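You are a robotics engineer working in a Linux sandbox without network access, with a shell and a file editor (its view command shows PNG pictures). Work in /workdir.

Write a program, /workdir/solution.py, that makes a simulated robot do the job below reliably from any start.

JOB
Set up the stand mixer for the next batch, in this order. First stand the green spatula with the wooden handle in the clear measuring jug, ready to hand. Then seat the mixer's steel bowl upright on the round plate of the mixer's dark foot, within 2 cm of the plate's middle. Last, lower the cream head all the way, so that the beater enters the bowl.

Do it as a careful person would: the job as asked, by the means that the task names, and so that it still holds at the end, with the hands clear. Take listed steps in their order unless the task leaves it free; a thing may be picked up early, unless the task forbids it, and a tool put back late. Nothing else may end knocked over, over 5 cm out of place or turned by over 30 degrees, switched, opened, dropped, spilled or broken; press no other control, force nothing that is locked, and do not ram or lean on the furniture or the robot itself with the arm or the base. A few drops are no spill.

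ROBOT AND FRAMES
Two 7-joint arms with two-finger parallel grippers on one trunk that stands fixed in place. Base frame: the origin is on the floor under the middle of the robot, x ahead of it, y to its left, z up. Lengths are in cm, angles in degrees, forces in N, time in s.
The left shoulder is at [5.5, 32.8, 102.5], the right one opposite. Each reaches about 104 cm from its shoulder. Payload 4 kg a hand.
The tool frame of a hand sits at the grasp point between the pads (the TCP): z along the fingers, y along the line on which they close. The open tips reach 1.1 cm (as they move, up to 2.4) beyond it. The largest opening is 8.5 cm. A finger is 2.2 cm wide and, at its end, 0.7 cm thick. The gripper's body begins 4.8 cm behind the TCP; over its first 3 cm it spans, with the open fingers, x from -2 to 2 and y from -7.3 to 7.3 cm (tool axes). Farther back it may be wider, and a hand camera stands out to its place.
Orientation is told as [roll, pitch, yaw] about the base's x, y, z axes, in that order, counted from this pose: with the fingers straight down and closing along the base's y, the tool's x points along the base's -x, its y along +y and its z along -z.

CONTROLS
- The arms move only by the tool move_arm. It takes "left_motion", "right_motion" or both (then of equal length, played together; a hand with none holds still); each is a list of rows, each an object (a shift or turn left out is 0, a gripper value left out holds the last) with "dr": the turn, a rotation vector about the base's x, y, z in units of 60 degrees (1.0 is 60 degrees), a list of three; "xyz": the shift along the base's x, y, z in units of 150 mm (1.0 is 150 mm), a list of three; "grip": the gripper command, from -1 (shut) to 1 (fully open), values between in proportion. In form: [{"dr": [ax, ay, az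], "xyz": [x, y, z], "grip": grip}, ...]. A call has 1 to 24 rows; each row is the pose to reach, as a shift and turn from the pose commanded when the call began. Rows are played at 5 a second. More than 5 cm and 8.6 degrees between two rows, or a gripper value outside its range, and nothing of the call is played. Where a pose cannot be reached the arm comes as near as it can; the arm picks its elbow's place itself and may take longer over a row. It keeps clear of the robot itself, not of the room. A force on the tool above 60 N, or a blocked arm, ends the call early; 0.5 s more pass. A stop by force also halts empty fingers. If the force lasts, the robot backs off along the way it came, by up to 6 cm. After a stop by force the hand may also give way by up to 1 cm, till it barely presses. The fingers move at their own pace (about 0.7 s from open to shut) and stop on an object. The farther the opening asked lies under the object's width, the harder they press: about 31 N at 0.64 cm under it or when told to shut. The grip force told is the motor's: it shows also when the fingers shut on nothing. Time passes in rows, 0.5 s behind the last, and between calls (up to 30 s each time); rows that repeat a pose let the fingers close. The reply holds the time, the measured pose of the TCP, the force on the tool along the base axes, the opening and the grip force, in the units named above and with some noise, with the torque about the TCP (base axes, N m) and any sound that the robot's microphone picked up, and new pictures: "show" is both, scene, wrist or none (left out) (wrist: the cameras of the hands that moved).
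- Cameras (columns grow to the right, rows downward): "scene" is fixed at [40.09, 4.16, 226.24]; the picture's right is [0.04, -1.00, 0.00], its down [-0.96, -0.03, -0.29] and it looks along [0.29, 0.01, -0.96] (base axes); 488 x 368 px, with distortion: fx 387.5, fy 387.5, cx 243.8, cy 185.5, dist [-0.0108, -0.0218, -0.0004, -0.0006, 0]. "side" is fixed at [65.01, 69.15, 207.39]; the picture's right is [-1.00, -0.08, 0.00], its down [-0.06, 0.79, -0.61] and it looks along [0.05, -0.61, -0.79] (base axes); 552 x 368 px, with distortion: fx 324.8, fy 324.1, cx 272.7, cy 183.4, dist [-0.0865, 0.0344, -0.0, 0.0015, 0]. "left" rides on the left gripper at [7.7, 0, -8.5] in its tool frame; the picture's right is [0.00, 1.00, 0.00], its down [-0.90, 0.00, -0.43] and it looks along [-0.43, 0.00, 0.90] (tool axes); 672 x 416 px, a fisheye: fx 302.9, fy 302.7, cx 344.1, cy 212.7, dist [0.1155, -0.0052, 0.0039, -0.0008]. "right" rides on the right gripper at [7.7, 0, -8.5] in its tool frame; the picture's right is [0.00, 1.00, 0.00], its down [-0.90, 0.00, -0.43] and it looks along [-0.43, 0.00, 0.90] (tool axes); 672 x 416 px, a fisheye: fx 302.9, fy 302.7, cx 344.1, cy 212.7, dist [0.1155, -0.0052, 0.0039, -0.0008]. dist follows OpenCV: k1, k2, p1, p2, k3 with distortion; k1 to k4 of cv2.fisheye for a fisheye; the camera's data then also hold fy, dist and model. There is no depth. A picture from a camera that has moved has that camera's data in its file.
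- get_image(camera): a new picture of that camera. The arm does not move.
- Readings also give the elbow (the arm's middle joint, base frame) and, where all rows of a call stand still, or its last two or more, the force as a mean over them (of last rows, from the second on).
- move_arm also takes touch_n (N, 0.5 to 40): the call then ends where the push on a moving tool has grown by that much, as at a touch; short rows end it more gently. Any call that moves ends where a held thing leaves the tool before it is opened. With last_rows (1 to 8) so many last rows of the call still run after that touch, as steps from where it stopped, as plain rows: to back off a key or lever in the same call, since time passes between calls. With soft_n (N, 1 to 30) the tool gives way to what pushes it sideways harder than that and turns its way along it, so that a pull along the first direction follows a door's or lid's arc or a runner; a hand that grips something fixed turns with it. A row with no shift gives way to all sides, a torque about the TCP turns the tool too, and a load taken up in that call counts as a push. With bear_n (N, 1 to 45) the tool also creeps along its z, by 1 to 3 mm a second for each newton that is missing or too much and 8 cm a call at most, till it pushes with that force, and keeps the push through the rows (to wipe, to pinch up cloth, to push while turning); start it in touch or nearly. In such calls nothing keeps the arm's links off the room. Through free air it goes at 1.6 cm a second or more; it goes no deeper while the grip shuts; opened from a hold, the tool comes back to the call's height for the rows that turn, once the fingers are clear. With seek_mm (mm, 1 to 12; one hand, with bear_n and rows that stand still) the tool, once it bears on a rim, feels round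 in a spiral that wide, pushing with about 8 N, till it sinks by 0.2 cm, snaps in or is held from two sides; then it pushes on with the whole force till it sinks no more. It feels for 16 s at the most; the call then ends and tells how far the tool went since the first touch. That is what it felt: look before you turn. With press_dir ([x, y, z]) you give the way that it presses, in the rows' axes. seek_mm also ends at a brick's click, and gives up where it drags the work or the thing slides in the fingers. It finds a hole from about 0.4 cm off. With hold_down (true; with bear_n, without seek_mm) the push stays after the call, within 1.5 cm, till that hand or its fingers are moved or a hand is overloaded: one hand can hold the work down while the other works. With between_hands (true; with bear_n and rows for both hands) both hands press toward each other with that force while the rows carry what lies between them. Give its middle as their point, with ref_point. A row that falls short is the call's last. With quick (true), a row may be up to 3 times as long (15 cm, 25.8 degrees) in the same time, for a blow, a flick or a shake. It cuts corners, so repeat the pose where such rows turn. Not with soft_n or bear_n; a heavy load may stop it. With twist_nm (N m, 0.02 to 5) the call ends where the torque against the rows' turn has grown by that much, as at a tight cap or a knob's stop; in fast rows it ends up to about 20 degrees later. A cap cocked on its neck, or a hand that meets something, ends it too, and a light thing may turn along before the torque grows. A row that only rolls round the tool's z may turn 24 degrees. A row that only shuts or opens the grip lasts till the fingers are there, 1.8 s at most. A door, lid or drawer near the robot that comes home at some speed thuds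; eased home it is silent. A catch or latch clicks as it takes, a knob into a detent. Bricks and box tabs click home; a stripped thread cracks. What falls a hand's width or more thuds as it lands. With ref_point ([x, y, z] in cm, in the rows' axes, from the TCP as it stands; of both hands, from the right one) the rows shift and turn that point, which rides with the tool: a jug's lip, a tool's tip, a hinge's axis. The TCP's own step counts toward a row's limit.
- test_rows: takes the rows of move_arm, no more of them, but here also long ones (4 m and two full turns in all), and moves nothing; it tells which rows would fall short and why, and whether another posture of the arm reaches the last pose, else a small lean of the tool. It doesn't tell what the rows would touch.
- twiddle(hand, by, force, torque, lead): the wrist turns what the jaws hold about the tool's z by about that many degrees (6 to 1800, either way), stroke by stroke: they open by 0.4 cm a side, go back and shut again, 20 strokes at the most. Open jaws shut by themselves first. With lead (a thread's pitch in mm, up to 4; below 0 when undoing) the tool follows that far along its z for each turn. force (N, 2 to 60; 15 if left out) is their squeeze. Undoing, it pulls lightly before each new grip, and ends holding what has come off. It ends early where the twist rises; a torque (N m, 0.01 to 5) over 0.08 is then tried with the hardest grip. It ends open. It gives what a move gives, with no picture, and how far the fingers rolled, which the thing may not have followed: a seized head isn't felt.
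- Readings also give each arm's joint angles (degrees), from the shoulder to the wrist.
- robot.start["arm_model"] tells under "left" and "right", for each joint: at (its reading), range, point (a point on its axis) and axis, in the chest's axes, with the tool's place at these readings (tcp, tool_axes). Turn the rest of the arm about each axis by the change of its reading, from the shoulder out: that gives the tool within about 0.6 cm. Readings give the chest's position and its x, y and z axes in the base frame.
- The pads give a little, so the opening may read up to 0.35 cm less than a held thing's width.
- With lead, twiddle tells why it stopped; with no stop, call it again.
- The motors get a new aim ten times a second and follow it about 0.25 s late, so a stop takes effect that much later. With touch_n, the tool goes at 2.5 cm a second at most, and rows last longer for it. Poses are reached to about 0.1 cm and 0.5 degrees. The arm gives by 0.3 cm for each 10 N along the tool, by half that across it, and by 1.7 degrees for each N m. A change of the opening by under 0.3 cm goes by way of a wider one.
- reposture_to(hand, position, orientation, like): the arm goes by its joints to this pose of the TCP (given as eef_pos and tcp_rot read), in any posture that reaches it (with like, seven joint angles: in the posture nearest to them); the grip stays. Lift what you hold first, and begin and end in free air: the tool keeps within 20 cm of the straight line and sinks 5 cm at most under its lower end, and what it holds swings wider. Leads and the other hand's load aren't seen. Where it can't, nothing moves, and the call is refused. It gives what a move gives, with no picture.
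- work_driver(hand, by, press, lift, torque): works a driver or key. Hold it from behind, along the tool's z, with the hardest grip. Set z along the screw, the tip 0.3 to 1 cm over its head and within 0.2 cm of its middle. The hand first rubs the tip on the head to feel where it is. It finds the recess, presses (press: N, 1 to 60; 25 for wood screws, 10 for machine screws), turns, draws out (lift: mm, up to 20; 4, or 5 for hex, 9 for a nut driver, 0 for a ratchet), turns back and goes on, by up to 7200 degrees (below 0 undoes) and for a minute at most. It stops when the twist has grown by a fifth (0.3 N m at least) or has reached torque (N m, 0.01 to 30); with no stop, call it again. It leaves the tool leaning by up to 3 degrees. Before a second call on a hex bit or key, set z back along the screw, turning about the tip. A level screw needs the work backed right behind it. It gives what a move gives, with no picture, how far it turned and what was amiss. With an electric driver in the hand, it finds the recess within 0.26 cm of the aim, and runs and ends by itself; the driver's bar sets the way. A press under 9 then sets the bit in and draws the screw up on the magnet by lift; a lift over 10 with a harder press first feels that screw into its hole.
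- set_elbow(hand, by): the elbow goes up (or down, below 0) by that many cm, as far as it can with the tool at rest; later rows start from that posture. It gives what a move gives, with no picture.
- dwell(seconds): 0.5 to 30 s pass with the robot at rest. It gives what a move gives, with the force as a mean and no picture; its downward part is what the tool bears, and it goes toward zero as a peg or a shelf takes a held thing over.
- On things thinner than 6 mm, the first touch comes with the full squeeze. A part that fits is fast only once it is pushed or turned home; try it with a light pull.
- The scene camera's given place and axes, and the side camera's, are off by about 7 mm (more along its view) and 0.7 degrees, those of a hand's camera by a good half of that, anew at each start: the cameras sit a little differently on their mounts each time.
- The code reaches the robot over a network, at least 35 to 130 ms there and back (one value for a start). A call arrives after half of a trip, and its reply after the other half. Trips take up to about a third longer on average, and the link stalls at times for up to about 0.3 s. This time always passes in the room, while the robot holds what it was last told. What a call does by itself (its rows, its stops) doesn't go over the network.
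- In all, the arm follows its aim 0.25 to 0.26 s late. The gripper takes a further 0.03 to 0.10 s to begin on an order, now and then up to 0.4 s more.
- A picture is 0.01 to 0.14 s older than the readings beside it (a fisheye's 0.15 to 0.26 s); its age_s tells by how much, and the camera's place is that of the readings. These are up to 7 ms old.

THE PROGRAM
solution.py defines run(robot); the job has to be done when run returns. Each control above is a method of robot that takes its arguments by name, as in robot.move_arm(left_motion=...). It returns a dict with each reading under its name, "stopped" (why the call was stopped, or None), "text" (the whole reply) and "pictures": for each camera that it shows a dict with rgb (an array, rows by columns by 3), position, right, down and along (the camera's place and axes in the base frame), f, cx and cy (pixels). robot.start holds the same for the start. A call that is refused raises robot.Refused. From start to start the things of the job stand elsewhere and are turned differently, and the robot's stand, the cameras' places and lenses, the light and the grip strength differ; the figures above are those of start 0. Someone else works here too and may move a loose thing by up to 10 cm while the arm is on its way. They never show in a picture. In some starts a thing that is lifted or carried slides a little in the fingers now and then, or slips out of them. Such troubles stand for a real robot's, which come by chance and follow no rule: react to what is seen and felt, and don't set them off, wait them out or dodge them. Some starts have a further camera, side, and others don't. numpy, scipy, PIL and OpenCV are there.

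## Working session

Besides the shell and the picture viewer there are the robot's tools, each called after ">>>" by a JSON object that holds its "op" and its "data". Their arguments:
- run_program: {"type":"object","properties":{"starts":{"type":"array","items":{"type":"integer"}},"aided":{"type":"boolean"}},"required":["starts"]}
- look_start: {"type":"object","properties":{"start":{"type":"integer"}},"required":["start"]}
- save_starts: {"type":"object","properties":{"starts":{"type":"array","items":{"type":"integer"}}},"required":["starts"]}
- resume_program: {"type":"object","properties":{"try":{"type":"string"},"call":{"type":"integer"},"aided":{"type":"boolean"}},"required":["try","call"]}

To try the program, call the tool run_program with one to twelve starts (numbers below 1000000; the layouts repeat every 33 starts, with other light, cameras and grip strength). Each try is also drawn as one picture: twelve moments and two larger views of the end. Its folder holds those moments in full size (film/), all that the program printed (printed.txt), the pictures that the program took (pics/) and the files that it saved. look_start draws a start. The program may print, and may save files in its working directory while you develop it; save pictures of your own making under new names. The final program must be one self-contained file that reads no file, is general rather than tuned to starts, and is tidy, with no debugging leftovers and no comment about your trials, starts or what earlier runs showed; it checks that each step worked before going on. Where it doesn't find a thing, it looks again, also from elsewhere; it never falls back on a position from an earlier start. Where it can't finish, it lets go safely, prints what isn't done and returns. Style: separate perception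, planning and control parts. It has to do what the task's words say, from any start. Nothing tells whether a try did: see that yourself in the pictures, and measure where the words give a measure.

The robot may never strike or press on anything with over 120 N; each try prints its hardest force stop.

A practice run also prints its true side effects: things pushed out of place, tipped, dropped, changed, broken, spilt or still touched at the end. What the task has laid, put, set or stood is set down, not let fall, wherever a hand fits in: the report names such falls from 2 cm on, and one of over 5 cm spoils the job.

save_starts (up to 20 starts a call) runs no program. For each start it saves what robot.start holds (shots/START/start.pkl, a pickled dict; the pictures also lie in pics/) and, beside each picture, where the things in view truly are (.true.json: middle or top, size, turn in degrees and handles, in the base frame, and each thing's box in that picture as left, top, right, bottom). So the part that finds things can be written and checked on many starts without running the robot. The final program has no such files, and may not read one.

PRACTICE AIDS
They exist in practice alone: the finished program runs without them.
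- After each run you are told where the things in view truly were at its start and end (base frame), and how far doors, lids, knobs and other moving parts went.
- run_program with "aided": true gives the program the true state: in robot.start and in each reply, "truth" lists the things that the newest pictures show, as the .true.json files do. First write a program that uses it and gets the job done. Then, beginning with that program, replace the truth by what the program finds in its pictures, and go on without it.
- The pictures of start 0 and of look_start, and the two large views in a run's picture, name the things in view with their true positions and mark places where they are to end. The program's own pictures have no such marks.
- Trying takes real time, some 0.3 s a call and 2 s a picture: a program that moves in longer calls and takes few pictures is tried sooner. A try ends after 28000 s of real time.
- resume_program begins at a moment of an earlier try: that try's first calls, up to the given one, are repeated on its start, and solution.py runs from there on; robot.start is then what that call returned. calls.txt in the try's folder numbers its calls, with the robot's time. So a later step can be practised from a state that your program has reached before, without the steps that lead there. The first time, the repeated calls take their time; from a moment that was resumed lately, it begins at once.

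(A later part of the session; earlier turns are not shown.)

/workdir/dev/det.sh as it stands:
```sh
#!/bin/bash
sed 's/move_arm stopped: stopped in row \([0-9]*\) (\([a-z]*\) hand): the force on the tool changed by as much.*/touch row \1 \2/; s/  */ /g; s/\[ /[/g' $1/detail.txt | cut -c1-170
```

```bash
cd /workdir; cat src/32_view.py src/34_search.py
```

```text
# ======================================================================================
# Perception: pictures
# ======================================================================================

def sample(image, pixels):
    """The image's values at a two-dimensional array of pixel places."""
    pixels = pixels.astype(np.float32)
    return cv2.remap(image, pixels[..., 0], pixels[..., 1], cv2.INTER_LINEAR, borderMode=cv2.BORDER_REPLICATE)


class View:
    """One picture, with its camera's data and a mask of the pixels that the robot doesn't hide."""

    def __init__(self, camera, picture, arm_balls, opening=None):
        self.camera, self.picture = camera, picture
        self.nominal = frame(np.array(picture["position"]), np.array(picture["along"]), np.array(picture["right"]))
        rgb = np.asarray(picture["rgb"], np.float32)
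        red, green, blue = np.moveaxis(np.log(cv2.GaussianBlur(rgb, (0, 0), 0.9) + 12), -1, 0)
        over_red, over_blue = green - red, green - blue
        over_red, over_blue = over_red - np.median(over_red), over_blue - np.median(over_blue)
        self.light = np.log(cv2.GaussianBlur(rgb.mean(-1), (0, 0), 0.6) + 12)
        self.green = np.clip(np.minimum(over_red, over_blue), 0, 0.35)
        self.brown = np.clip(np.minimum(-1.5 * over_red, over_blue), 0, 0.4)
        self.yellow = np.clip(over_blue - over_red / 2, -0.2, 0.3)
        self.gaudy = (np.maximum(np.abs(over_red), np.abs(over_blue)) > 0.35).astype(np.float32)
        self.free = self.unhidden(arm_balls, opening)

    def project(self, local):
        """Pixels for points in the camera's frame."""
        data = self.picture
        k, (x, y, z) = data["dist"], np.moveaxis(local, -1, 0)
        if data["model"] == "fisheye":
            r = np.hypot(x, y) + 1e-9
            t = np.minimum(np.arctan2(r, z), 1.5)
            scale = t * np.polyval([k[3], k[2], k[1], k[0], 1], t * t) / r
            x, y = x * scale, y * scale
        else:
            x, y = x / np.maximum(z, 1), y / np.maximum(z, 1)
            r2 = np.minimum(x * x + y * y, 1.6)
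            scale = np.polyval([k[4], k[1], k[0], 1], r2)
            x, y = (x * scale + 2 * k[2] * x * y + k[3] * (r2 + 2 * x * x),
                    y * scale + 2 * k[3] * x * y + k[2] * (r2 + 2 * y * y))
        return np.stack([data["f"] * x + data["cx"], data["fy"] * y + data["cy"]], -1)

    def unhidden(self, arm_balls, opening):
        hidden = np.zeros(self.light.shape, np.uint8)
        pieces = [carry(inv(self.nominal), rounded([ball[:3]], ball[3])) for ball in arm_balls]
        pieces = [piece for piece in pieces if piece[:, 2].min() > 1]
        if opening is not None:
            to_camera = inv(shift(LENS) @ about(EY, -LENS_TILT) @ about(EZ, np.pi / 2))
            pieces += [carry(to_camera, np.vstack([piece, (piece + np.roll(piece, 2, 0)) / 2]))
                       for piece in finger_pieces(opening)]
        for piece in pieces:
            cv2.fillConvexPoly(hidden, cv2.convexHull(self.project(piece).clip(-3000, 3000).astype(np.int32)), 1)
        hidden = cv2.dilate(hidden, np.ones((3, 3) if opening is None else (17, 17), np.uint8))
        if opening is not None:
            column, row = np.meshgrid(*map(np.arange, hidden.shape[::-1]))
            hidden[np.hypot(column - self.picture["cx"], row - self.picture["cy"]) > 1.2 * self.picture["f"]] = 1
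        return np.pad(1.0 - hidden[2:-2, 2:-2], 2).astype(np.float32)

    @cached_property
    def dark(self):
        """From -1 to 1: how much each pixel looks like the mixer's dark parts."""
        return np.clip((np.median(self.light[self.free > 0]) - 0.42 - self.light) / 0.2, -1, 1)

    def strength(self, look, pixels):
        """How much each step along each row of pixels, from inside to outside, looks like that edge."""
        def rise(image):
            profile = sample(image, pixels)
            return np.roll(profile, -1, 1) - np.roll(profile, 1, 1)

        def crest():
            profile = sample(self.light, pixels)
            return 2 * profile - np.roll(profile, -2, 1) - np.roll(profile, 2, 1)
        contrast = {
            "dark": lambda: rise(self.light) / 0.15,
            "bright": lambda: -rise(self.light) / 0.15,
            "step": lambda: np.abs(rise(self.light)) / 0.08,
            "cream": lambda: np.hypot(rise(self.light), 3 * rise(self.yellow)) / 0.12,
            "green": lambda: -rise(self.green) / 0.08,
            "brown": lambda: -rise(self.brown) / 0.08,
            "line": lambda: np.hypot(rise(self.light), crest()) / 0.1,
            "thread": lambda: np.abs(crest()) / 0.08,
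            "faint": lambda: np.hypot(rise(self.light), 0.7 * crest()) / 0.04,
        }[look]()
        return np.maximum(contrast, 0)


@dataclass
class Edges:
    """Points of a thing's outline in one view, and the edges found across the outline there."""
    camera: str
    slopes: np.ndarray      # pixels that a point goes outward, by the thing's pose and the camera's
    offsets: np.ndarray     # pixels from each point to its edge
    weights: np.ndarray
    scale: np.ndarray       # pixels in a centimetre
    support: np.ndarray     # how much more of an edge there is at each point than beside it
    part: np.ndarray
    points: np.ndarray


def outline(view, eye, pose, model, blockers):
    """The thing's visible outline: points and directions in its own frame, and their pieces' numbers."""
    local_eye, found = carry(inv(pose), origin(eye)), []
    spacing = max(0.4, 3 * norm(local_eye) / view.picture["f"])
    for number, piece in enumerate(model):
        curve = piece.curve(local_eye)
        if len(curve) < 2:
            continue
        run = np.r_[0, np.cumsum(norm(np.diff(curve, axis=0)))]
        at = np.arange(spacing / 2, run[-1], spacing)
        index = np.searchsorted(run, at) - 1
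        along = unit(curve[index + 1] - curve[index])
        points = curve[index] + along * (at - run[index])[:, None]
        seen = np.ones(len(points), bool)
        if piece.window:
            seen = piece.window.lets_see(local_eye, points)
        others = [] if piece.window else [(pose, other) for other in model if other is not piece]
        for place, other in others + blockers:
            if not other.clear:
                seen &= ~other.blocks(carry(inv(place), origin(eye)), carry(inv(place) @ pose, points))
        found.append(np.c_[points, along, np.full(len(points), number)][seen])
    found = np.vstack(found + [np.empty((0, 7))])
    return found[:, :3], found[:, 3:6], found[:, 6].astype(int)


def find_edges(view, eye, pose, model, blockers, reach):
    """Look for the thing's edges within about `reach` cm of where this pose puts them."""
    points, along, part = outline(view, eye, pose, model, blockers)
    relative = inv(eye) @ pose
    local = carry(relative, points)
    pixels = view.project(local)
    seen = (sample(view.free, pixels[None])[0] > 0.5) & (local[:, 2] > 2) if len(points) else np.zeros(0, bool)
    if seen.sum() < 6:
        return None
    points, along, part, local, pixels = (values[seen] for values in (points, along, part, local, pixels))
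    jacobian = np.stack([view.project(local + 0.01 * axis) - pixels for axis in np.eye(3)], -1) / 0.01
    tangent = unit((jacobian @ (along @ relative[:3, :3].T)[..., None])[..., 0])
    normal = tangent[:, ::-1] * [-1, 1]
    outward = (normal[:, None] @ jacobian)[:, 0]
    own = outward @ relative[:3, :3]
    slopes = np.c_[own, np.cross(points, own), -outward, -np.cross(local, outward)]

    scale = view.picture["f"] / norm(local)
    width = np.maximum(reach * scale, 1.5)
    steps = np.arange(-int(2 * width.max()) - 9, int(2 * width.max()) + 10)
    rows = pixels[:, None] + steps[:, None] * normal[:, None]
    strength = np.zeros(rows.shape[:2])
    for number in np.unique(part):
        here = part == number
        strength[here] = np.mean([view.strength(model[number].look, rows[here] + aside * tangent[here, None])
                                  for aside in (-1, 0, 1)], 0)
    strength[:, :2] = strength[:, -2:] = 0
    strength *= sample(view.free, rows)
    before, after = np.roll(strength, 1, 1), np.roll(strength, -1, 1)
    peaks = np.where((strength >= before) & (strength > after), strength ** 2 / (1 + strength ** 2), 0)
    best = (peaks * np.exp(-0.5 * (steps / width[:, None]) ** 2)).argmax(1)
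    at = np.arange(len(best)), best
    offsets = steps[best] + 0.5 * (after - before)[at] / (2 * strength - before - after + 1e-6)[at]

    near = np.maximum(1.3, 0.15 * scale)[:, None]
    on, *beside = ((peaks * np.exp(-0.5 * ((steps - centre * near) / near) ** 2)).max(1) for centre in (0, -4, 4))
    return Edges(view.camera, slopes, offsets.clip(steps[0], steps[-1]), peaks[at], scale,
                 on - np.mean(beside, 0), part, points)


# ======================================================================================
# Perception: what is believed
# ======================================================================================

CAMERAS = ("scene", "side") + HANDS
SLOTS = {name: slice(6 * i, 6 * i + 6) for i, name in enumerate(CAMERAS + tuple(MODELS))}
LOOSE = np.array([4, 4, 0.1, 0.2 * DEG, 0.2 * DEG, 15 * DEG])
NUDGED = np.array([0.15, 0.15, 0, 0, 0, 0.2 * DEG])
DRIFT = np.array([0.03] * 3 + [0.03 * DEG] * 3)


@dataclass
class Belief:
    """The poses of the things and the errors of the cameras' mounts, with their joint covariance."""
    poses: dict
    covariance: np.ndarray
    head_angle: float = HEAD_RAISED
    surprise: float = 0.0       # by how many standard deviations the latest fit has changed it

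    @classmethod
    def initial(cls):
        fixed, riding = [0.6, 0.6, 1.4] + [0.6 * DEG] * 3, [0.35, 0.35, 0.8] + [0.4 * DEG] * 3
        spreads = np.concatenate([fixed, fixed, riding, riding] + [LOOSE] * len(MODELS))
        return cls({camera: np.eye(4) for camera in CAMERAS}, np.diag(spreads ** 2))

    def eye(self, view):
        return view.nominal @ self.poses[view.camera]

    def model(self, name):
        return mixer_model(self.head_angle) if name == "mixer" else MODELS.get(name, [])

    def placing(self, name, pose, spread=LOOSE, pivot=None):
        """The belief with this thing put anew, loose by `spread` in its own frame or the pivot's."""
        lever = np.eye(4) if pivot is None else inv(pose) @ pivot
        turn = lever[:3, :3]
        mapping = np.block([[turn, np.cross(origin(lever), turn.T).T], [np.zeros((3, 3)), turn]])
        covariance, slot = self.covariance.copy(), SLOTS[name]
        covariance[slot], covariance[:, slot] = 0, 0
        covariance[slot, slot] = mapping @ np.diag(np.square(spread)) @ mapping.T
        return replace(self, poses={**self.poses, name: pose}, covariance=covariance)

    def loosened(self, name):
        """The belief with a little more play for this thing and the cameras, so that it never sets hard."""
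        play = np.zeros(len(self.covariance))
        play[:6 * len(CAMERAS)], play[SLOTS[name]] = np.tile(DRIFT, len(CAMERAS)), NUDGED
        return replace(self, covariance=self.covariance + np.diag(play ** 2))

    def without(self, name):
        return replace(self, poses={key: pose for key, pose in self.poses.items() if key != name})

    def blockers(self, name):
        return [(pose, piece) for other, pose in self.poses.items() if other != name
                for piece in self.model(other) if not piece.clear]

    def sees(self, name, view, points):
        """The pixels of these points of the named thing, and whether each is in plain view."""
        eye = self.eye(view)
        local = (points - origin(eye)) @ eye[:3, :3]
        pixels = view.project(local)
        seen = (sample(view.free, pixels) > 0.5) & (local[..., 2] > 2)
        for pose, piece in self.blockers(name):
            seen[seen] = ~piece.blocks(carry(inv(pose), origin(eye)), carry(inv(pose), points[seen]))
        return pixels, seen

    def edges(self, name, views, reach):
        found = [find_edges(view, self.eye(view), self.poses[name], self.model(name), self.blockers(name), reach)
                 for view in views]
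        return [edges for edges in found if edges]

    def support(self, name, views, first_piece=0):
        """From about 0 to 1: how well the views' edges bear out the thing's outline. Near views count most."""
        total, weights = 0, 1
        for edges in self.edges(name, views, 0.2):
            counted = edges.support[edges.part >= first_piece]
            weight = np.median(edges.scale).clip(1, 8) / max(len(counted), 60)
            total, weights = total + weight * counted.sum(), weights + weight * len(counted)
        return total / weights

    def fitted(self, name, views, reaches=(1.6, 1.0, 0.6, 0.3, 0.2)):
        """The belief after drawing the thing's outline onto the edges of the views."""
        prior, state, now = inv(self.covariance), np.zeros(len(self.covariance)), self
        for reach in reaches:
            rows, offsets, weights, scales = [np.empty((0, len(state)))], [[]], [[]], [[]]
            for edges in now.edges(name, views, reach):
                row = np.zeros((len(edges.slopes), len(state)))
                row[:, SLOTS[name]], row[:, SLOTS[edges.camera]] = edges.slopes[:, :6], edges.slopes[:, 6:]
                error = np.hypot(0.6, (0.05 + 0.25 * reach) * edges.scale)
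                rows.append(row)
                offsets.append(edges.offsets)
                weights.append(edges.weights * min(1, 40 / len(row)) / error ** 2)
                scales.append(np.maximum(0.5 * reach * edges.scale, 1))
            rows, offsets, weights, scales = map(np.concatenate, (rows, offsets, weights, scales))
            step = np.zeros_like(state)
            for widening in (3, 1.5, 1):
                robust = weights / (1 + ((offsets - rows @ step) / (scales * widening)) ** 2)
                information = prior + rows.T @ (rows * robust[:, None])
                step = np.linalg.solve(information, rows.T @ (robust * offsets) - prior @ state)
            state = state + step
            poses = {key: pose @ shift(state[SLOTS[key]][:3]) @ spin(state[SLOTS[key]][3:])
                     for key, pose in self.poses.items()}
            now = Belief(poses, inv(information), self.head_angle, np.sqrt(state @ prior @ state))
        return now


# ======================================================================================
# Perception: searching
# ======================================================================================

@dataclass
class Patch:
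    """A rectangle of places on the worktop, on which pictures are laid out flat."""
    low: np.ndarray
    high: np.ndarray
    step: float
    border: float       # the maps reach this much farther than the places

    def places(self, height=0.0, padded=False):
        pad = self.pad if padded else 0
        x, y = (low + self.step * np.arange(-pad, int((high - low) / self.step) + pad)
                for low, high in zip(self.low[:2], self.high[:2]))
        return vec(x[:, None], y, WORKTOP + height)

    @property
    def pad(self):
        return int(self.border / self.step) + 1

    def flatten(self, belief, name, view, image, height):
        """The image as it lies at this height, and where that level is in plain view."""
        eye, places = belief.eye(view), self.places(height, padded=True)
        stride = max(1, int(1.3 / self.step))
        seen = np.kron(belief.sees(name, view, places[::stride, ::stride])[1], np.ones((stride, stride), np.float32))
        return sample(image, view.project((places - origin(eye)) @ eye[:3, :3])), seen[:len(places), :places.shape[1]]

    def blend(self, belief, name, views, colour, height, unseen):
        """The mean of the views' colour maps at this height, with a value for what none of them sees."""
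        flats = [self.flatten(belief, name, view, colour(view), height) for view in views]
        count = sum(seen for _, seen in flats)
        return np.where(count, sum(flat * seen for flat, seen in flats) / np.maximum(count, 1), unseen)

    def offset(self, padded, point):
        """For each place, the map's value at that offset from it."""
        i, j = self.pad + np.round(point[:2] / self.step).astype(int)
        return padded[i:len(padded) + i - 2 * self.pad, j:padded.shape[1] + j - 2 * self.pad]

    def peaks(self, score, count, radius=3.0):
        """Indices of the best scores above zero, no two of them within `radius`."""
        score, reach, found = score.copy(), int(radius / self.step), []
        while len(found) < count and score.max() > 0:
            i, j = np.unravel_index(score.argmax(), score.shape)
            score[max(i - reach, 0):i + reach + 1, max(j - reach, 0):j + reach + 1] = 0
            found.append((i, j))
        return found


def frame_points(low, high, height, spacing=4.0):
    """Points along the sides of a level rectangle."""
    corners = np.array([low, (high[0], low[1]), high, (low[0], high[1]), low], float)
    points = np.vstack([np.linspace(a, b, max(int(norm(b - a) / spacing), 1), endpoint=False)
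                        for a, b in zip(corners, corners[1:])])
    return vec(*points.T, height)


def greenness(view):
    return np.clip(view.green / 0.1 - 1, -1, 1)


def brownness(view):
    return np.clip(view.brown / 0.12 - 1, -1, 1)


def darkness(view):
    return view.dark


# Points of a thing, the colour that they should have (or lack, with a weight below 0), and a weight.
PATTERNS = {
    "mixer": [(frame_points((-8.5, -10), (21, 10), 3), darkness, 1.0),
              (frame_points((-13.5, -15), (27, 15), 1), darkness, -1.0),
              (frame_points((-2, -2), (2, 2), 3), darkness, -0.15),
              (frame_points((15, -2), (19, 2), 14), darkness, 0.2),
              (frame_points((15, -3), (21, 3), 33), darkness, -0.3),
              (frame_points((7, -3), (13, 3), 43), darkness, -0.3)],
    "bag": [(frame_points((-5.5, -11.5), (5.5, 11.5), height), brownness, 0.5) for height in (2, 28)]
           + [(frame_points((-10, -16), (10, 16), height), brownness, -0.15) for height in (2, 28)],
}


def pattern_votes(belief, name, views, low, high, count):
    """Poses at which the views show the thing's pattern of colours, the best first, with their scores."""
    patch = Patch(low, high, 1.25, 32)
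    maps = {level: patch.blend(belief, name, views, *level, -0.2)
            for level in {(colour, points[0, 2]) for points, colour, _ in PATTERNS[name]}}
    yaws = np.arange(0, 360, 6) * DEG
    scores = np.array([sum(weight / len(points) * sum(patch.offset(maps[colour, points[0, 2]], point)
                                                      for point in carry(about(EZ, yaw), points))
                           for points, colour, weight in PATTERNS[name]) for yaw in yaws])
    scores /= sum(abs(weight) for _, _, weight in PATTERNS[name])
    places, score = patch.places(), scores.max(0)
    score[norm(places[..., :2]) < 38] = 0
    return [(shift(places[at]) @ about(EZ, yaws[scores[(slice(None), *at)].argmax()]), score[at])
            for at in patch.peaks(score, count)]


BLADE_MIDDLE = EX * 9
SPATULA_PATTERN = [(frame_points((6, -1.5), (12, 1.5), 0, 2), greenness, 1.0),
                   (frame_points((1, -4.5), (15.5, 4.5), 0, 5), greenness, -0.5),
                   (vec(np.arange(-12, 2.5, 2), 0, 0), brownness, 0.8),
                   (frame_points((-15.5, -2.8), (1, 2.8), 0, 5), brownness, -0.3)]


def spatula_match(belief, views, poses):
    """From -1 to 1 for each pose: how well the views show the spatula's colours there."""
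    total = 0
    for points, colour, weight in SPATULA_PATTERN:
        sights = [belief.sees("spatula", view, carry(poses, points)) for view in views]
        shown = sum(sample(colour(view), pixels) * seen for view, (pixels, seen) in zip(views, sights))
        total = total + weight * (shown / (sum(seen for _, seen in sights) + 0.3)).mean(1)
    return total / sum(abs(weight) for _, _, weight in SPATULA_PATTERN)


def spatula_votes(belief, name, views, low, high, count):
    """Poses of the spatula, lying or leaning, with its blade at the greenest spots; the best first."""
    patch, heights = Patch(low, high, 1.3, 0), [SPATULA_MID] + ([2.5, 4.5, 7, 10] if len(views) > 1 else [])
    green = []
    for height in heights:
        flats = [patch.flatten(belief, name, view, greenness(view), height) for view in views]
        mean = sum((flat + 0.7) * seen for flat, seen in flats) / (sum(seen for _, seen in flats) + 1)
        green.append(ndimage.uniform_filter(mean, 3))
    green, votes = np.array(green), []
    for at in patch.peaks(green.max(0), count + 2, 5):
        place = patch.places(heights[green[(slice(None), *at)].argmax()], padded=True)[at]
        x, y, yaw = grid(*[np.arange(-2, 2.1, 1)] * 2, np.arange(0, 360, 6) * DEG)
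        flat = standing(place[0] + x, place[1] + y, yaw, SPATULA_MID) @ shift(-BLADE_MIDDLE)
        yaw, dip, move = grid(np.arange(0, 360, 8) * DEG, np.radians([-10, 0, 10, 22, 35, 48, 60, 70]), np.arange(7))
        moves = np.r_[np.zeros((1, 3)), np.eye(3), -np.eye(3)] * 1.3
        free = shift(place + moves[move]) @ about(EZ, yaw) @ about(EY, dip) @ shift(-BLADE_MIDDLE)
        free = free[carry(free, np.outer([-1, 1], SPATULA_TIP))[..., 2].min(1) > WORKTOP - 1]
        for poses, handicap in ((flat, 0), (free, 0.05))[:len(heights)]:
            match = spatula_match(belief, views, poses) - handicap
            votes.append((poses[match.argmax()], match.max()))
    if "jug" in belief.poses:
        poses = spatula_stances(origin(belief.poses["jug"]))
        match = spatula_match(belief, views, poses)
        votes.append((poses[match.argmax()], match.max()))
    return sorted(votes, key=lambda vote: -vote[1])[:count]


def spatula_stances(jug):
    """The ways in which the spatula can stand in the jug: its tip on the floor, its handle against the rim."""
    side, aside, back, twist = grid(np.arange(0, 360, 10) * DEG, [-2, 0, 2], [0, 1.5, 3], np.radians([0, 60, 120]))
    tip = jug + EZ * JUG_FLOOR - heading(side) * back[:, None] + heading(side + np.pi / 2) * aside[:, None]
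    rim = jug + EZ * JUG_HEIGHT + heading(side) * (JUG_RADIUS - 0.7)
    return frame(tip, tip - rim, heading(side + twist)) @ about(EY, -np.pi / 2) @ shift(-SPATULA_TIP)


TAKEN = [("bowl", EX * 0, 13), ("mixer", EX * 0, 14), ("mixer", EX * 14, 14), ("bag", -EY * 7, 10), ("bag", EY * 7, 10)]


def ring_map(patch, belief, name, view, ring):
    """For each place, how clearly the view shows this ring of a thing that stands there."""
    blur = 0.4 * patch.step * view.picture["f"] / norm(origin(view.nominal) - (patch.low + patch.high) / 2)
    flat, seen = patch.flatten(belief, name, view, cv2.GaussianBlur(view.light, (0, 0), max(blur, 0.1)), ring.height)
    dx, dy, dxx, dxy, dyy = (ndimage.gaussian_filter(flat, 1.0, order)
                             for order in ((1, 0), (0, 1), (2, 0), (1, 1), (0, 2)))
    slope = 0 if ring.look == "thread" else 0.7
    energy = slope * (dx * dx + dy * dy) + dxx * dxx + dyy * dyy
    floor = 0.5 * cv2.GaussianBlur(energy, (0, 0), 1.5 / patch.step) + 0.006 ** 2
    crossing = []
    for c, s, _ in heading(np.arange(12) * 15 * DEG):
        power = slope * (c * dx + s * dy) ** 2 + (c * c * dxx + 2 * c * s * dxy + s * s * dyy) ** 2
        crossing.append(power / (power + floor) * seen)
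    total = 0
    for step in range(48):
        sector = (step + 1) // 2
        point = heading(step * 7.5 * DEG) * ring.radius
        total = total + patch.offset(crossing[sector % 12], point) - patch.offset(crossing[(sector + 6) % 12], point)
    return total / 48


def ring_votes(belief, name, views, low, high, count, height=0.0):
    """Poses at which the views show the rings of the bowl or the jug, the best first, with their scores."""
    patch = Patch(low, high, 0.3 if name == "jug" else 0.5, 11)
    rings = [replace(piece, height=piece.height + height) for piece in MODELS[name] if isinstance(piece, Ring)]
    places, score = patch.places(height), 0
    for view in views:
        first, second = (ring_map(patch, belief, name, view, ring) for ring in rings)
        here = ndimage.maximum_filter(first + 0.7 * ndimage.maximum_filter(second, 3), 3)
        score = score + np.maximum(here, 0) ** 2
    score = np.sqrt(score) * (norm(places[..., :2]) > 38)
    if name == "jug":
        # The worktop shows through the clear jug, so nothing gaudy can be where it stands.
        gaudy = patch.blend(belief, name, views, lambda view: view.gaudy, 1.5, 0)
        score *= np.clip(1.2 - 3 * patch.offset(ndimage.uniform_filter(gaudy, int(10 / patch.step)), EX * 0), 0.2, 1)
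    for other, middle, radius in TAKEN * (not height):
        if other != name and other in belief.poses:
            score[apart(places, carry(belief.poses[other], middle)) < radius] = 0
    return [(shift(places[at]), score[at]) for at in patch.peaks(score, count)]


TURNS = np.arange(-180, 180, 2) * DEG
BOWL_HANDLE = ndimage.zoom(vec([10.8, 11.8, 12.7, 13.2, 13.3, 13.3, 13.1, 12.4, 11.4, 10.4], 0,
                               [12.9, 12.9, 12.4, 11.4, 10.3, 9.2, 8.0, 7.1, 6.9, 6.9]), (2.4, 1), order=1)


def bar_evidence(belief, view, curve):
    """For each further turn of the bowl, how clearly the view shows a thin bar along this curve on it."""
    bowl, local = belief.poses["bowl"], carry(about(EZ, TURNS), curve)
    eye = carry(inv(bowl), origin(belief.eye(view)))
    scale = view.picture["f"] / norm(eye - EZ * 10)
    pixels, seen = belief.sees("bowl", view, carry(bowl, local))
    seen[seen] = ~MODELS["bowl"][-1].blocks(eye, local[seen] - 0.8 * heading(bearing(local[seen])))
    along = np.gradient(pixels, axis=1)
    across = unit(along)[..., ::-1] * [-1, 1]
    slopes = np.stack([ndimage.gaussian_filter(view.light, 0.7, order) for order in ((0, 1), (1, 0))], -1)
    texture = cv2.GaussianBlur((slopes ** 2).sum(-1), (0, 0), max(3, 1.5 * scale)) + 0.004 ** 2

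    def edge(aside):
        at = pixels + across * np.copysign(max(1, abs(aside) * scale), aside)
        over, beside = ((sample(slopes, at) * way).sum(-1) ** 2 for way in (across, unit(along)))
        return (over - beside) / (over + beside + sample(texture, at))
    sides = np.mean([np.maximum(edge(0.3 * side), edge(0.5 * side)) for side in (-1, 1)], 0)
    return ((sides - 0.1) * seen * norm(along)).sum(1) / np.sqrt(scale) / 10


def handle_votes(belief, views):
    """For each further turn of the bowl, the views' votes for its handle: a bar that doesn't run on outward."""
    beyond = BOWL_HANDLE[:12] + EX * 4
    return sum(ndimage.maximum_filter1d(bar_evidence(belief, view, BOWL_HANDLE)
                                        - bar_evidence(belief, view, beyond).clip(0), 3, mode="wrap") for view in views)


def front_edge(belief, views):
    """The worktop's front edge: the clearest long line that has the things behind it."""
    things = np.array([origin(belief.poses[name]) for name in ("mixer", "bowl", "jug") if name in belief.poses])
    middle = things[0]
    patch = Patch(middle - 90, middle + 90, 0.6, 0)
    flats = [patch.flatten(belief, "", view, view.light, 0) for view in views]
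    slopes = [(*(ndimage.gaussian_filter(flat, 1.2, order) for order in ((1, 0), (0, 1))), seen)
              for flat, seen in flats]
    corner, best = patch.places(padded=True)[0, 0], (-np.inf, None)
    for yaw in bearing(middle) + np.arange(-60, 61, 1.5) * DEG:
        across, along = heading(yaw), heading(yaw + np.pi / 2)
        depths = np.arange(36, max((things @ across).min() - 4, 37), 0.6)
        line = depths[:, None, None] * across + (middle @ along + np.arange(-55, 56, 2))[:, None] * along
        cells = (line - corner)[..., 1::-1] / patch.step
        score = 0
        for dx, dy, seen in slopes:
            step, cross = (sample((dx * v[0] + dy * v[1]).astype(np.float32), cells) for v in (across, along))
            clear = (np.tanh(np.abs(step) / 0.03) - np.tanh(np.abs(cross) / 0.03)) * sample(seen, cells)
            score = score + ndimage.maximum_filter1d(clear.mean(1), 3)
        if score.max() > best[0]:
            best = score.max(), standing(*(across * depths[score.argmax()])[:2], yaw)
    return best[1]
```

```bash
cd /workdir; for r in 023_start40 023_start43 022_start34; do echo == $r; dev/det.sh runs/$r | sed -n 9,34p; done; sed -n 55,75p runs/023_start78/calls.txt | cut -c1-220; ls runs/023_start78 runs/023_start78/film
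```

```text
== 023_start40
== seat_bowl call 29 t=42 cpu=10
 find mixer v16+4 True s0.55 1.1s [74.15 -5.56 89.95] yaw 92 tilt 0 err [-0.14 0.13 -0.05] 0.2deg
 find bowl v16+4 True s0.51 1.1s [72.38 34. 90. ] yaw 1 tilt 0 err [-0.14 0. -0.01] 0.8deg
 track bowl v20+4 True s0.54 0.6s [72.37 34.09 90. ] yaw 1 tilt 0 err [-0.15 0.1 -0. ] 1.0deg
 see_bowl_handle bowl v20+4 s0.00 0.2s [72.36 34.11 90.02] yaw 1 tilt 0 err [-0.15 0.12 0.01] 1.0deg
 track bowl v24+1 True s0.57 0.1s [72.43 34.19 90.02] yaw 1 tilt 0 err [-0.07 0.19 0.01] 0.8deg
 home 3.41 [0.12 0.12 0. ] [0.02 0.13 -0.49]
 track bowl v25+1 True s0.57 0.1s [72.47 34.13 90.03] yaw 1 tilt 0 err [-0.04 0.13 0.02] 0.7deg
 home 3.38 [0.06 -0.07 0.05] [0.01 0.13 0.29]
 track bowl v26+1 True s0.63 0.1s [72.47 34.11 90.03] yaw 1 tilt 0 err [-0.04 0.12 0.02] 0.7deg
 in_hand bowl v27+4 s0.60 0.7s [71.04 36.28 90.54] yaw 3 tilt 8 shifted [-1.41 1.83 -2.05] err [-0.11 0.27 0.03] 3.3deg
 track mixer v27+4 True s0.59 0.9s [74.36 -5.35 89.98] yaw 92 tilt 0 err [0.08 0.34 -0.02] 0.2deg
 [61] reposture_to stopped: stopped (left hand): the held thing left the tool; the commanded pose is now the measured one
Trouble: the left arm stopped: stopped (left hand): the held thing left the tool; the commanded pose is now the measured one.
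== seat_bowl call 63 t=89 cpu=19
 find mixer v31+4 True s0.56 1.2s [74.34 -5.41 89.96] yaw 92 tilt 0 err [0.05 0.28 -0.04] 0.2deg
 find bowl v31+4 False s0.07 1.1s [68.2 47.4 90. ] yaw 19 tilt 0 err [7.25 -2. 0.4 ] 47.1deg <<<<<<
 find bowl v31+6 False s0.08 1.7s [68.2 47.4 90. ] yaw 19 tilt 0 err [7.25 -2. 0.4 ] 47.1deg <<<<<<
 find bowl v31+8 False s0.07 2.1s [68.2 47.4 90. ] yaw 19 tilt 0 err [7.25 -2. 0.4 ] 47.1deg <<<<<<
Trouble: the bowl can't be found.
== seat_bowl call 85 t=123 cpu=26
 find mixer v39+4 True s0.57 1.2s [74.35 -5.39 89.96] yaw 92 tilt 0 err [0.06 0.3 -0.04] 0.2deg
 find bowl v39+4 False s0.08 1.1s [68.2 47.4 90. ] yaw 19 tilt 0 err [7.25 -2. 0.4 ] 47.1deg <<<<<<
 find bowl v39+6 False s0.08 1.6s [68.2 47.4 90. ] yaw 19 tilt 0 err [7.25 -2. 0.4 ] 47.1deg <<<<<<
 find bowl v39+8 False s0.08 2.2s [68.2 47.4 90. ] yaw 19 tilt 0 err [7.25 -2. 0.4 ] 47.1deg <<<<<<
Trouble: the bowl can't be found.
== 023_start43
== seat_bowl call 24 t=32 cpu=12
 find mixer v16+4 True s0.57 1.2s [60.73 -68.36 89.99] yaw 38 tilt 0 err [-0.07 0.17 -0.01] 0.2deg
 find bowl v16+4 True s0.47 1.1s [61.01 -21.42 89.98] yaw -43 tilt 0 err [-0.11 0.2 -0.02] 1.5deg
 track bowl v20+4 True s0.55 0.6s [60.96 -21.39 89.96] yaw -43 tilt 0 err [-0.14 0.24 -0.04] 2.5deg
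 see_bowl_handle bowl v20+4 s0.00 0.2s [60.95 -21.4 89.95] yaw -41 tilt 0 err [-0.11 0.27 -0.06] 3.8deg
 track bowl v24+1 True s0.50 0.2s [60.84 -21.43 89.99] yaw -41 tilt 0 err [-0.2 0.25 -0.03] 4.0deg
 home 2.42 [-0.09 0.04 -0.03] [0.07 -0.11 0.29]
 track bowl v25+1 True s0.55 0.2s [60.89 -21.38 89.99] yaw -41 tilt 0 err [-0.15 0.31 -0.03] 4.1deg
 home 2.44 [-0.02 0.02 0.03] [-0.24 0.26 -0.21]
 track bowl v26+1 True s0.62 0.1s [60.95 -21.4 89.99] yaw -41 tilt 0 err [-0.09 0.29 -0.03] 4.3deg
 in_hand bowl v27+4 s0.59 0.7s [63.23 -18.72 90.92] yaw -38 tilt 12 shifted [2.24 2.59 -1.68] err [-0.18 0.29 0.1 ] 1.8deg
 track mixer v27+4 True s0.53 0.9s [60.72 -68.34 89.99] yaw 37 tilt 0 err [-0.08 0.19 -0.01] 0.1deg
 [54] move_arm stopped: stopped in row 6 (right hand): the held thing left the tool; the commanded pose is now the measured one
Trouble: the right arm stopped: stopped in row 6 (right hand): the held thing left the tool; the commanded pose is now the measured one.
== seat_bowl call 56 t=79 cpu=21
 find mixer v31+4 True s0.58 1.2s [60.72 -68.42 89.98] yaw 37 tilt 0 err [-0.08 0.11 -0.02] 0.1deg
 find bowl v31+4 True s0.24 1.1s [32.55 122.37 90.01] yaw -38 tilt 0 shifted [-30.73 141.2 0.01] err [-35.99 134.43 0.21] 15.5deg <<<<<<
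 track bowl v35+4 False s0.06 0.4s [32.55 122.37 90.01] yaw -38 tilt 0 err [-35.99 134.43 0.21] 15.5deg <<<<<<
Trouble: the bowl doesn't show where it is expected.
== seat_bowl call 74 t=104 cpu=24
 find mixer v39+4 True s0.56 1.2s [60.66 -68.48 89.97] yaw 37 tilt 0 err [-0.14 0.06 -0.03] 0.1deg
 find bowl v39+4 True s0.24 1.1s [32.46 121.82 90.03] yaw -43 tilt 0 err [-36.18 133.74 0.22] 10.5deg <<<<<<
 track bowl v43+4 False s0.06 0.3s [32.46 121.82 90.03] yaw -43 tilt 0 err [-36.18 133.74 0.22] 10.5deg <<<<<<
Trouble: the bowl doesn't show where it is expected.
== seat_bowl call 91 t=128 cpu=27
 find mixer v47+4 True s0.57 1.2s [60.72 -68.48 89.97] yaw 37 tilt 0 err [-0.08 0.06 -0.03] 0.0deg
== 022_start34
== seat_bowl call 30 t=43 cpu=10
 find mixer v16+4 True s0.59 1.1s [72.84 -0.17 89.94] yaw -0 tilt 0 err [0.14 -0.17 -0.06] 0.1deg
 find bowl v16+4 True s0.48 1.1s [64.9 26.91 89.92] yaw 1 tilt 0 err [0.24 -0.03 -0.07] 1.4deg
 track bowl v20+4 True s0.50 0.6s [64.96 26.89 89.92] yaw 2 tilt 0 err [0.29 -0.03 -0.08] 1.5deg
 see_bowl_handle bowl v20+4 s0.00 0.2s [65. 26.89 89.91] yaw 2 tilt 0 err [0.33 -0.02 -0.08] 1.6deg
 track bowl v24+1 True s0.63 0.2s [64.92 27.09 89.92] yaw 2 tilt 0 err [0.25 0.18 -0.08] 1.6deg
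 home 5.52 [-0.12 0.21 -0.05] [0.03 0.14 0.02]
 track bowl v25+1 True s0.63 0.2s [64.87 27.04 89.92] yaw 2 tilt 0 err [0.19 0.13 -0.07] 1.6deg
 home 5.53 [-0. -0.13 0.04] [-0.06 0.11 -0.08]
 track bowl v26+1 True s0.60 0.1s [64.85 27.01 89.92] yaw 2 tilt 0 err [0.17 0.1 -0.07] 1.5deg
 in_hand bowl v27+4 s0.48 0.7s [65.2 30.09 90.56] yaw 6 tilt 11 shifted [0.34 3.12 -1.96] err [0.31 0.12 -0.2 ] 1.4deg
 track mixer v27+4 True s0.52 1.0s [72.84 -0.1 89.95] yaw -0 tilt 0 err [0.14 -0.1 -0.05] 0.1deg
 [56] move_arm stopped: stopped in row 7 (left hand): the held thing left the tool; the commanded pose is now the measured one
Trouble: the left arm stopped: stopped in row 7 (left hand): the held thing left the tool; the commanded pose is now the measured one.
== seat_bowl call 58 t=78 cpu=20
 find mixer v31+4 True s0.56 1.2s [72.87 -0.13 89.95] yaw -0 tilt 0 err [0.17 -0.13 -0.05] 0.1deg
 find bowl v31+4 True s0.48 1.1s [65.33 42.21 90.05] yaw 12 tilt 0 shifted [-0.04 12.51 0.05] err [0.75 1.57 0.05] 55.6deg <<<<<<
 track bowl v35+4 True s0.50 0.6s [65.28 42.27 90.01] yaw 12 tilt 0 err [0.69 1.65 0.01] 56.1deg <<<<<<
 see_bowl_handle bowl v35+4 s0.00 0.2s [65.27 42.28 89.98] yaw -41 tilt 0 err [0.27 0.06 -0.02] 2.7deg
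 track bowl v39+1 True s0.56 0.1s [65.15 42.13 89.93] yaw -41 tilt 0 err [0.15 -0.08 -0.07] 2.7deg
 home 5.13 [-0.15 -0.12 0.01] [-0.03 0.12 -0.13]
 track bowl v40+1 True s0.56 0.1s [65.15 42.13 89.94] yaw -41 tilt 0 err [0.16 -0.08 -0.06] 2.7deg
 home 5.13 [0.1 -0.06 -0.11] [0.07 0.2 -0.16]
 track bowl v41+1 True s0.45 0.1s [65.2 42.09 89.94] yaw -41 tilt 0 err [0.2 -0.13 -0.06] 2.7deg
 in_hand bowl v42+4 s0.47 0.7s [63.78 41.55 91.87] yaw -44 tilt 5 shifted [-1.47 -0.49 -0.65] err [0.09 -0.33 0.06] 7.1deg
 track mixer v42+4 True s0.55 0.9s [72.81 -0.19 89.93] yaw -0 tilt 0 err [0.11 -0.19 -0.07] 0.0deg
55 80.9 s get_image
56 82.1 s move_arm
57 82.2 s get_image
58 83.5 s move_arm
59 86.0 s move_arm
60 86.0 s get_image
61 87.5 s move_arm
62 89.1 s move_arm
63 89.2 s get_image
64 89.3 s get_image
65 89.4 s get_image
66 89.5 s get_image
67 93.3 s reposture_to
68 94.3 s reposture_to
69 95.5 s move_arm
70 98.8 s move_arm
71 101.1 s reposture_to
72 103.2 s reposture_to
73 105.3 s reposture_to
74 107.4 s reposture_to
75 109.4 s reposture_to
runs/023_start78:
calls.txt
detail.txt
film
film.png
log.pkl
pics
printed.txt
solution.py

runs/023_start78/film:
00_0s.png
01_41s.png
02_81s.png
03_126s.png
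04_190s.png
05_262s.png
06_376s.png
07_434s.png
08_490s.png
09_546s.png
10_655s.png
11_763s.png
```

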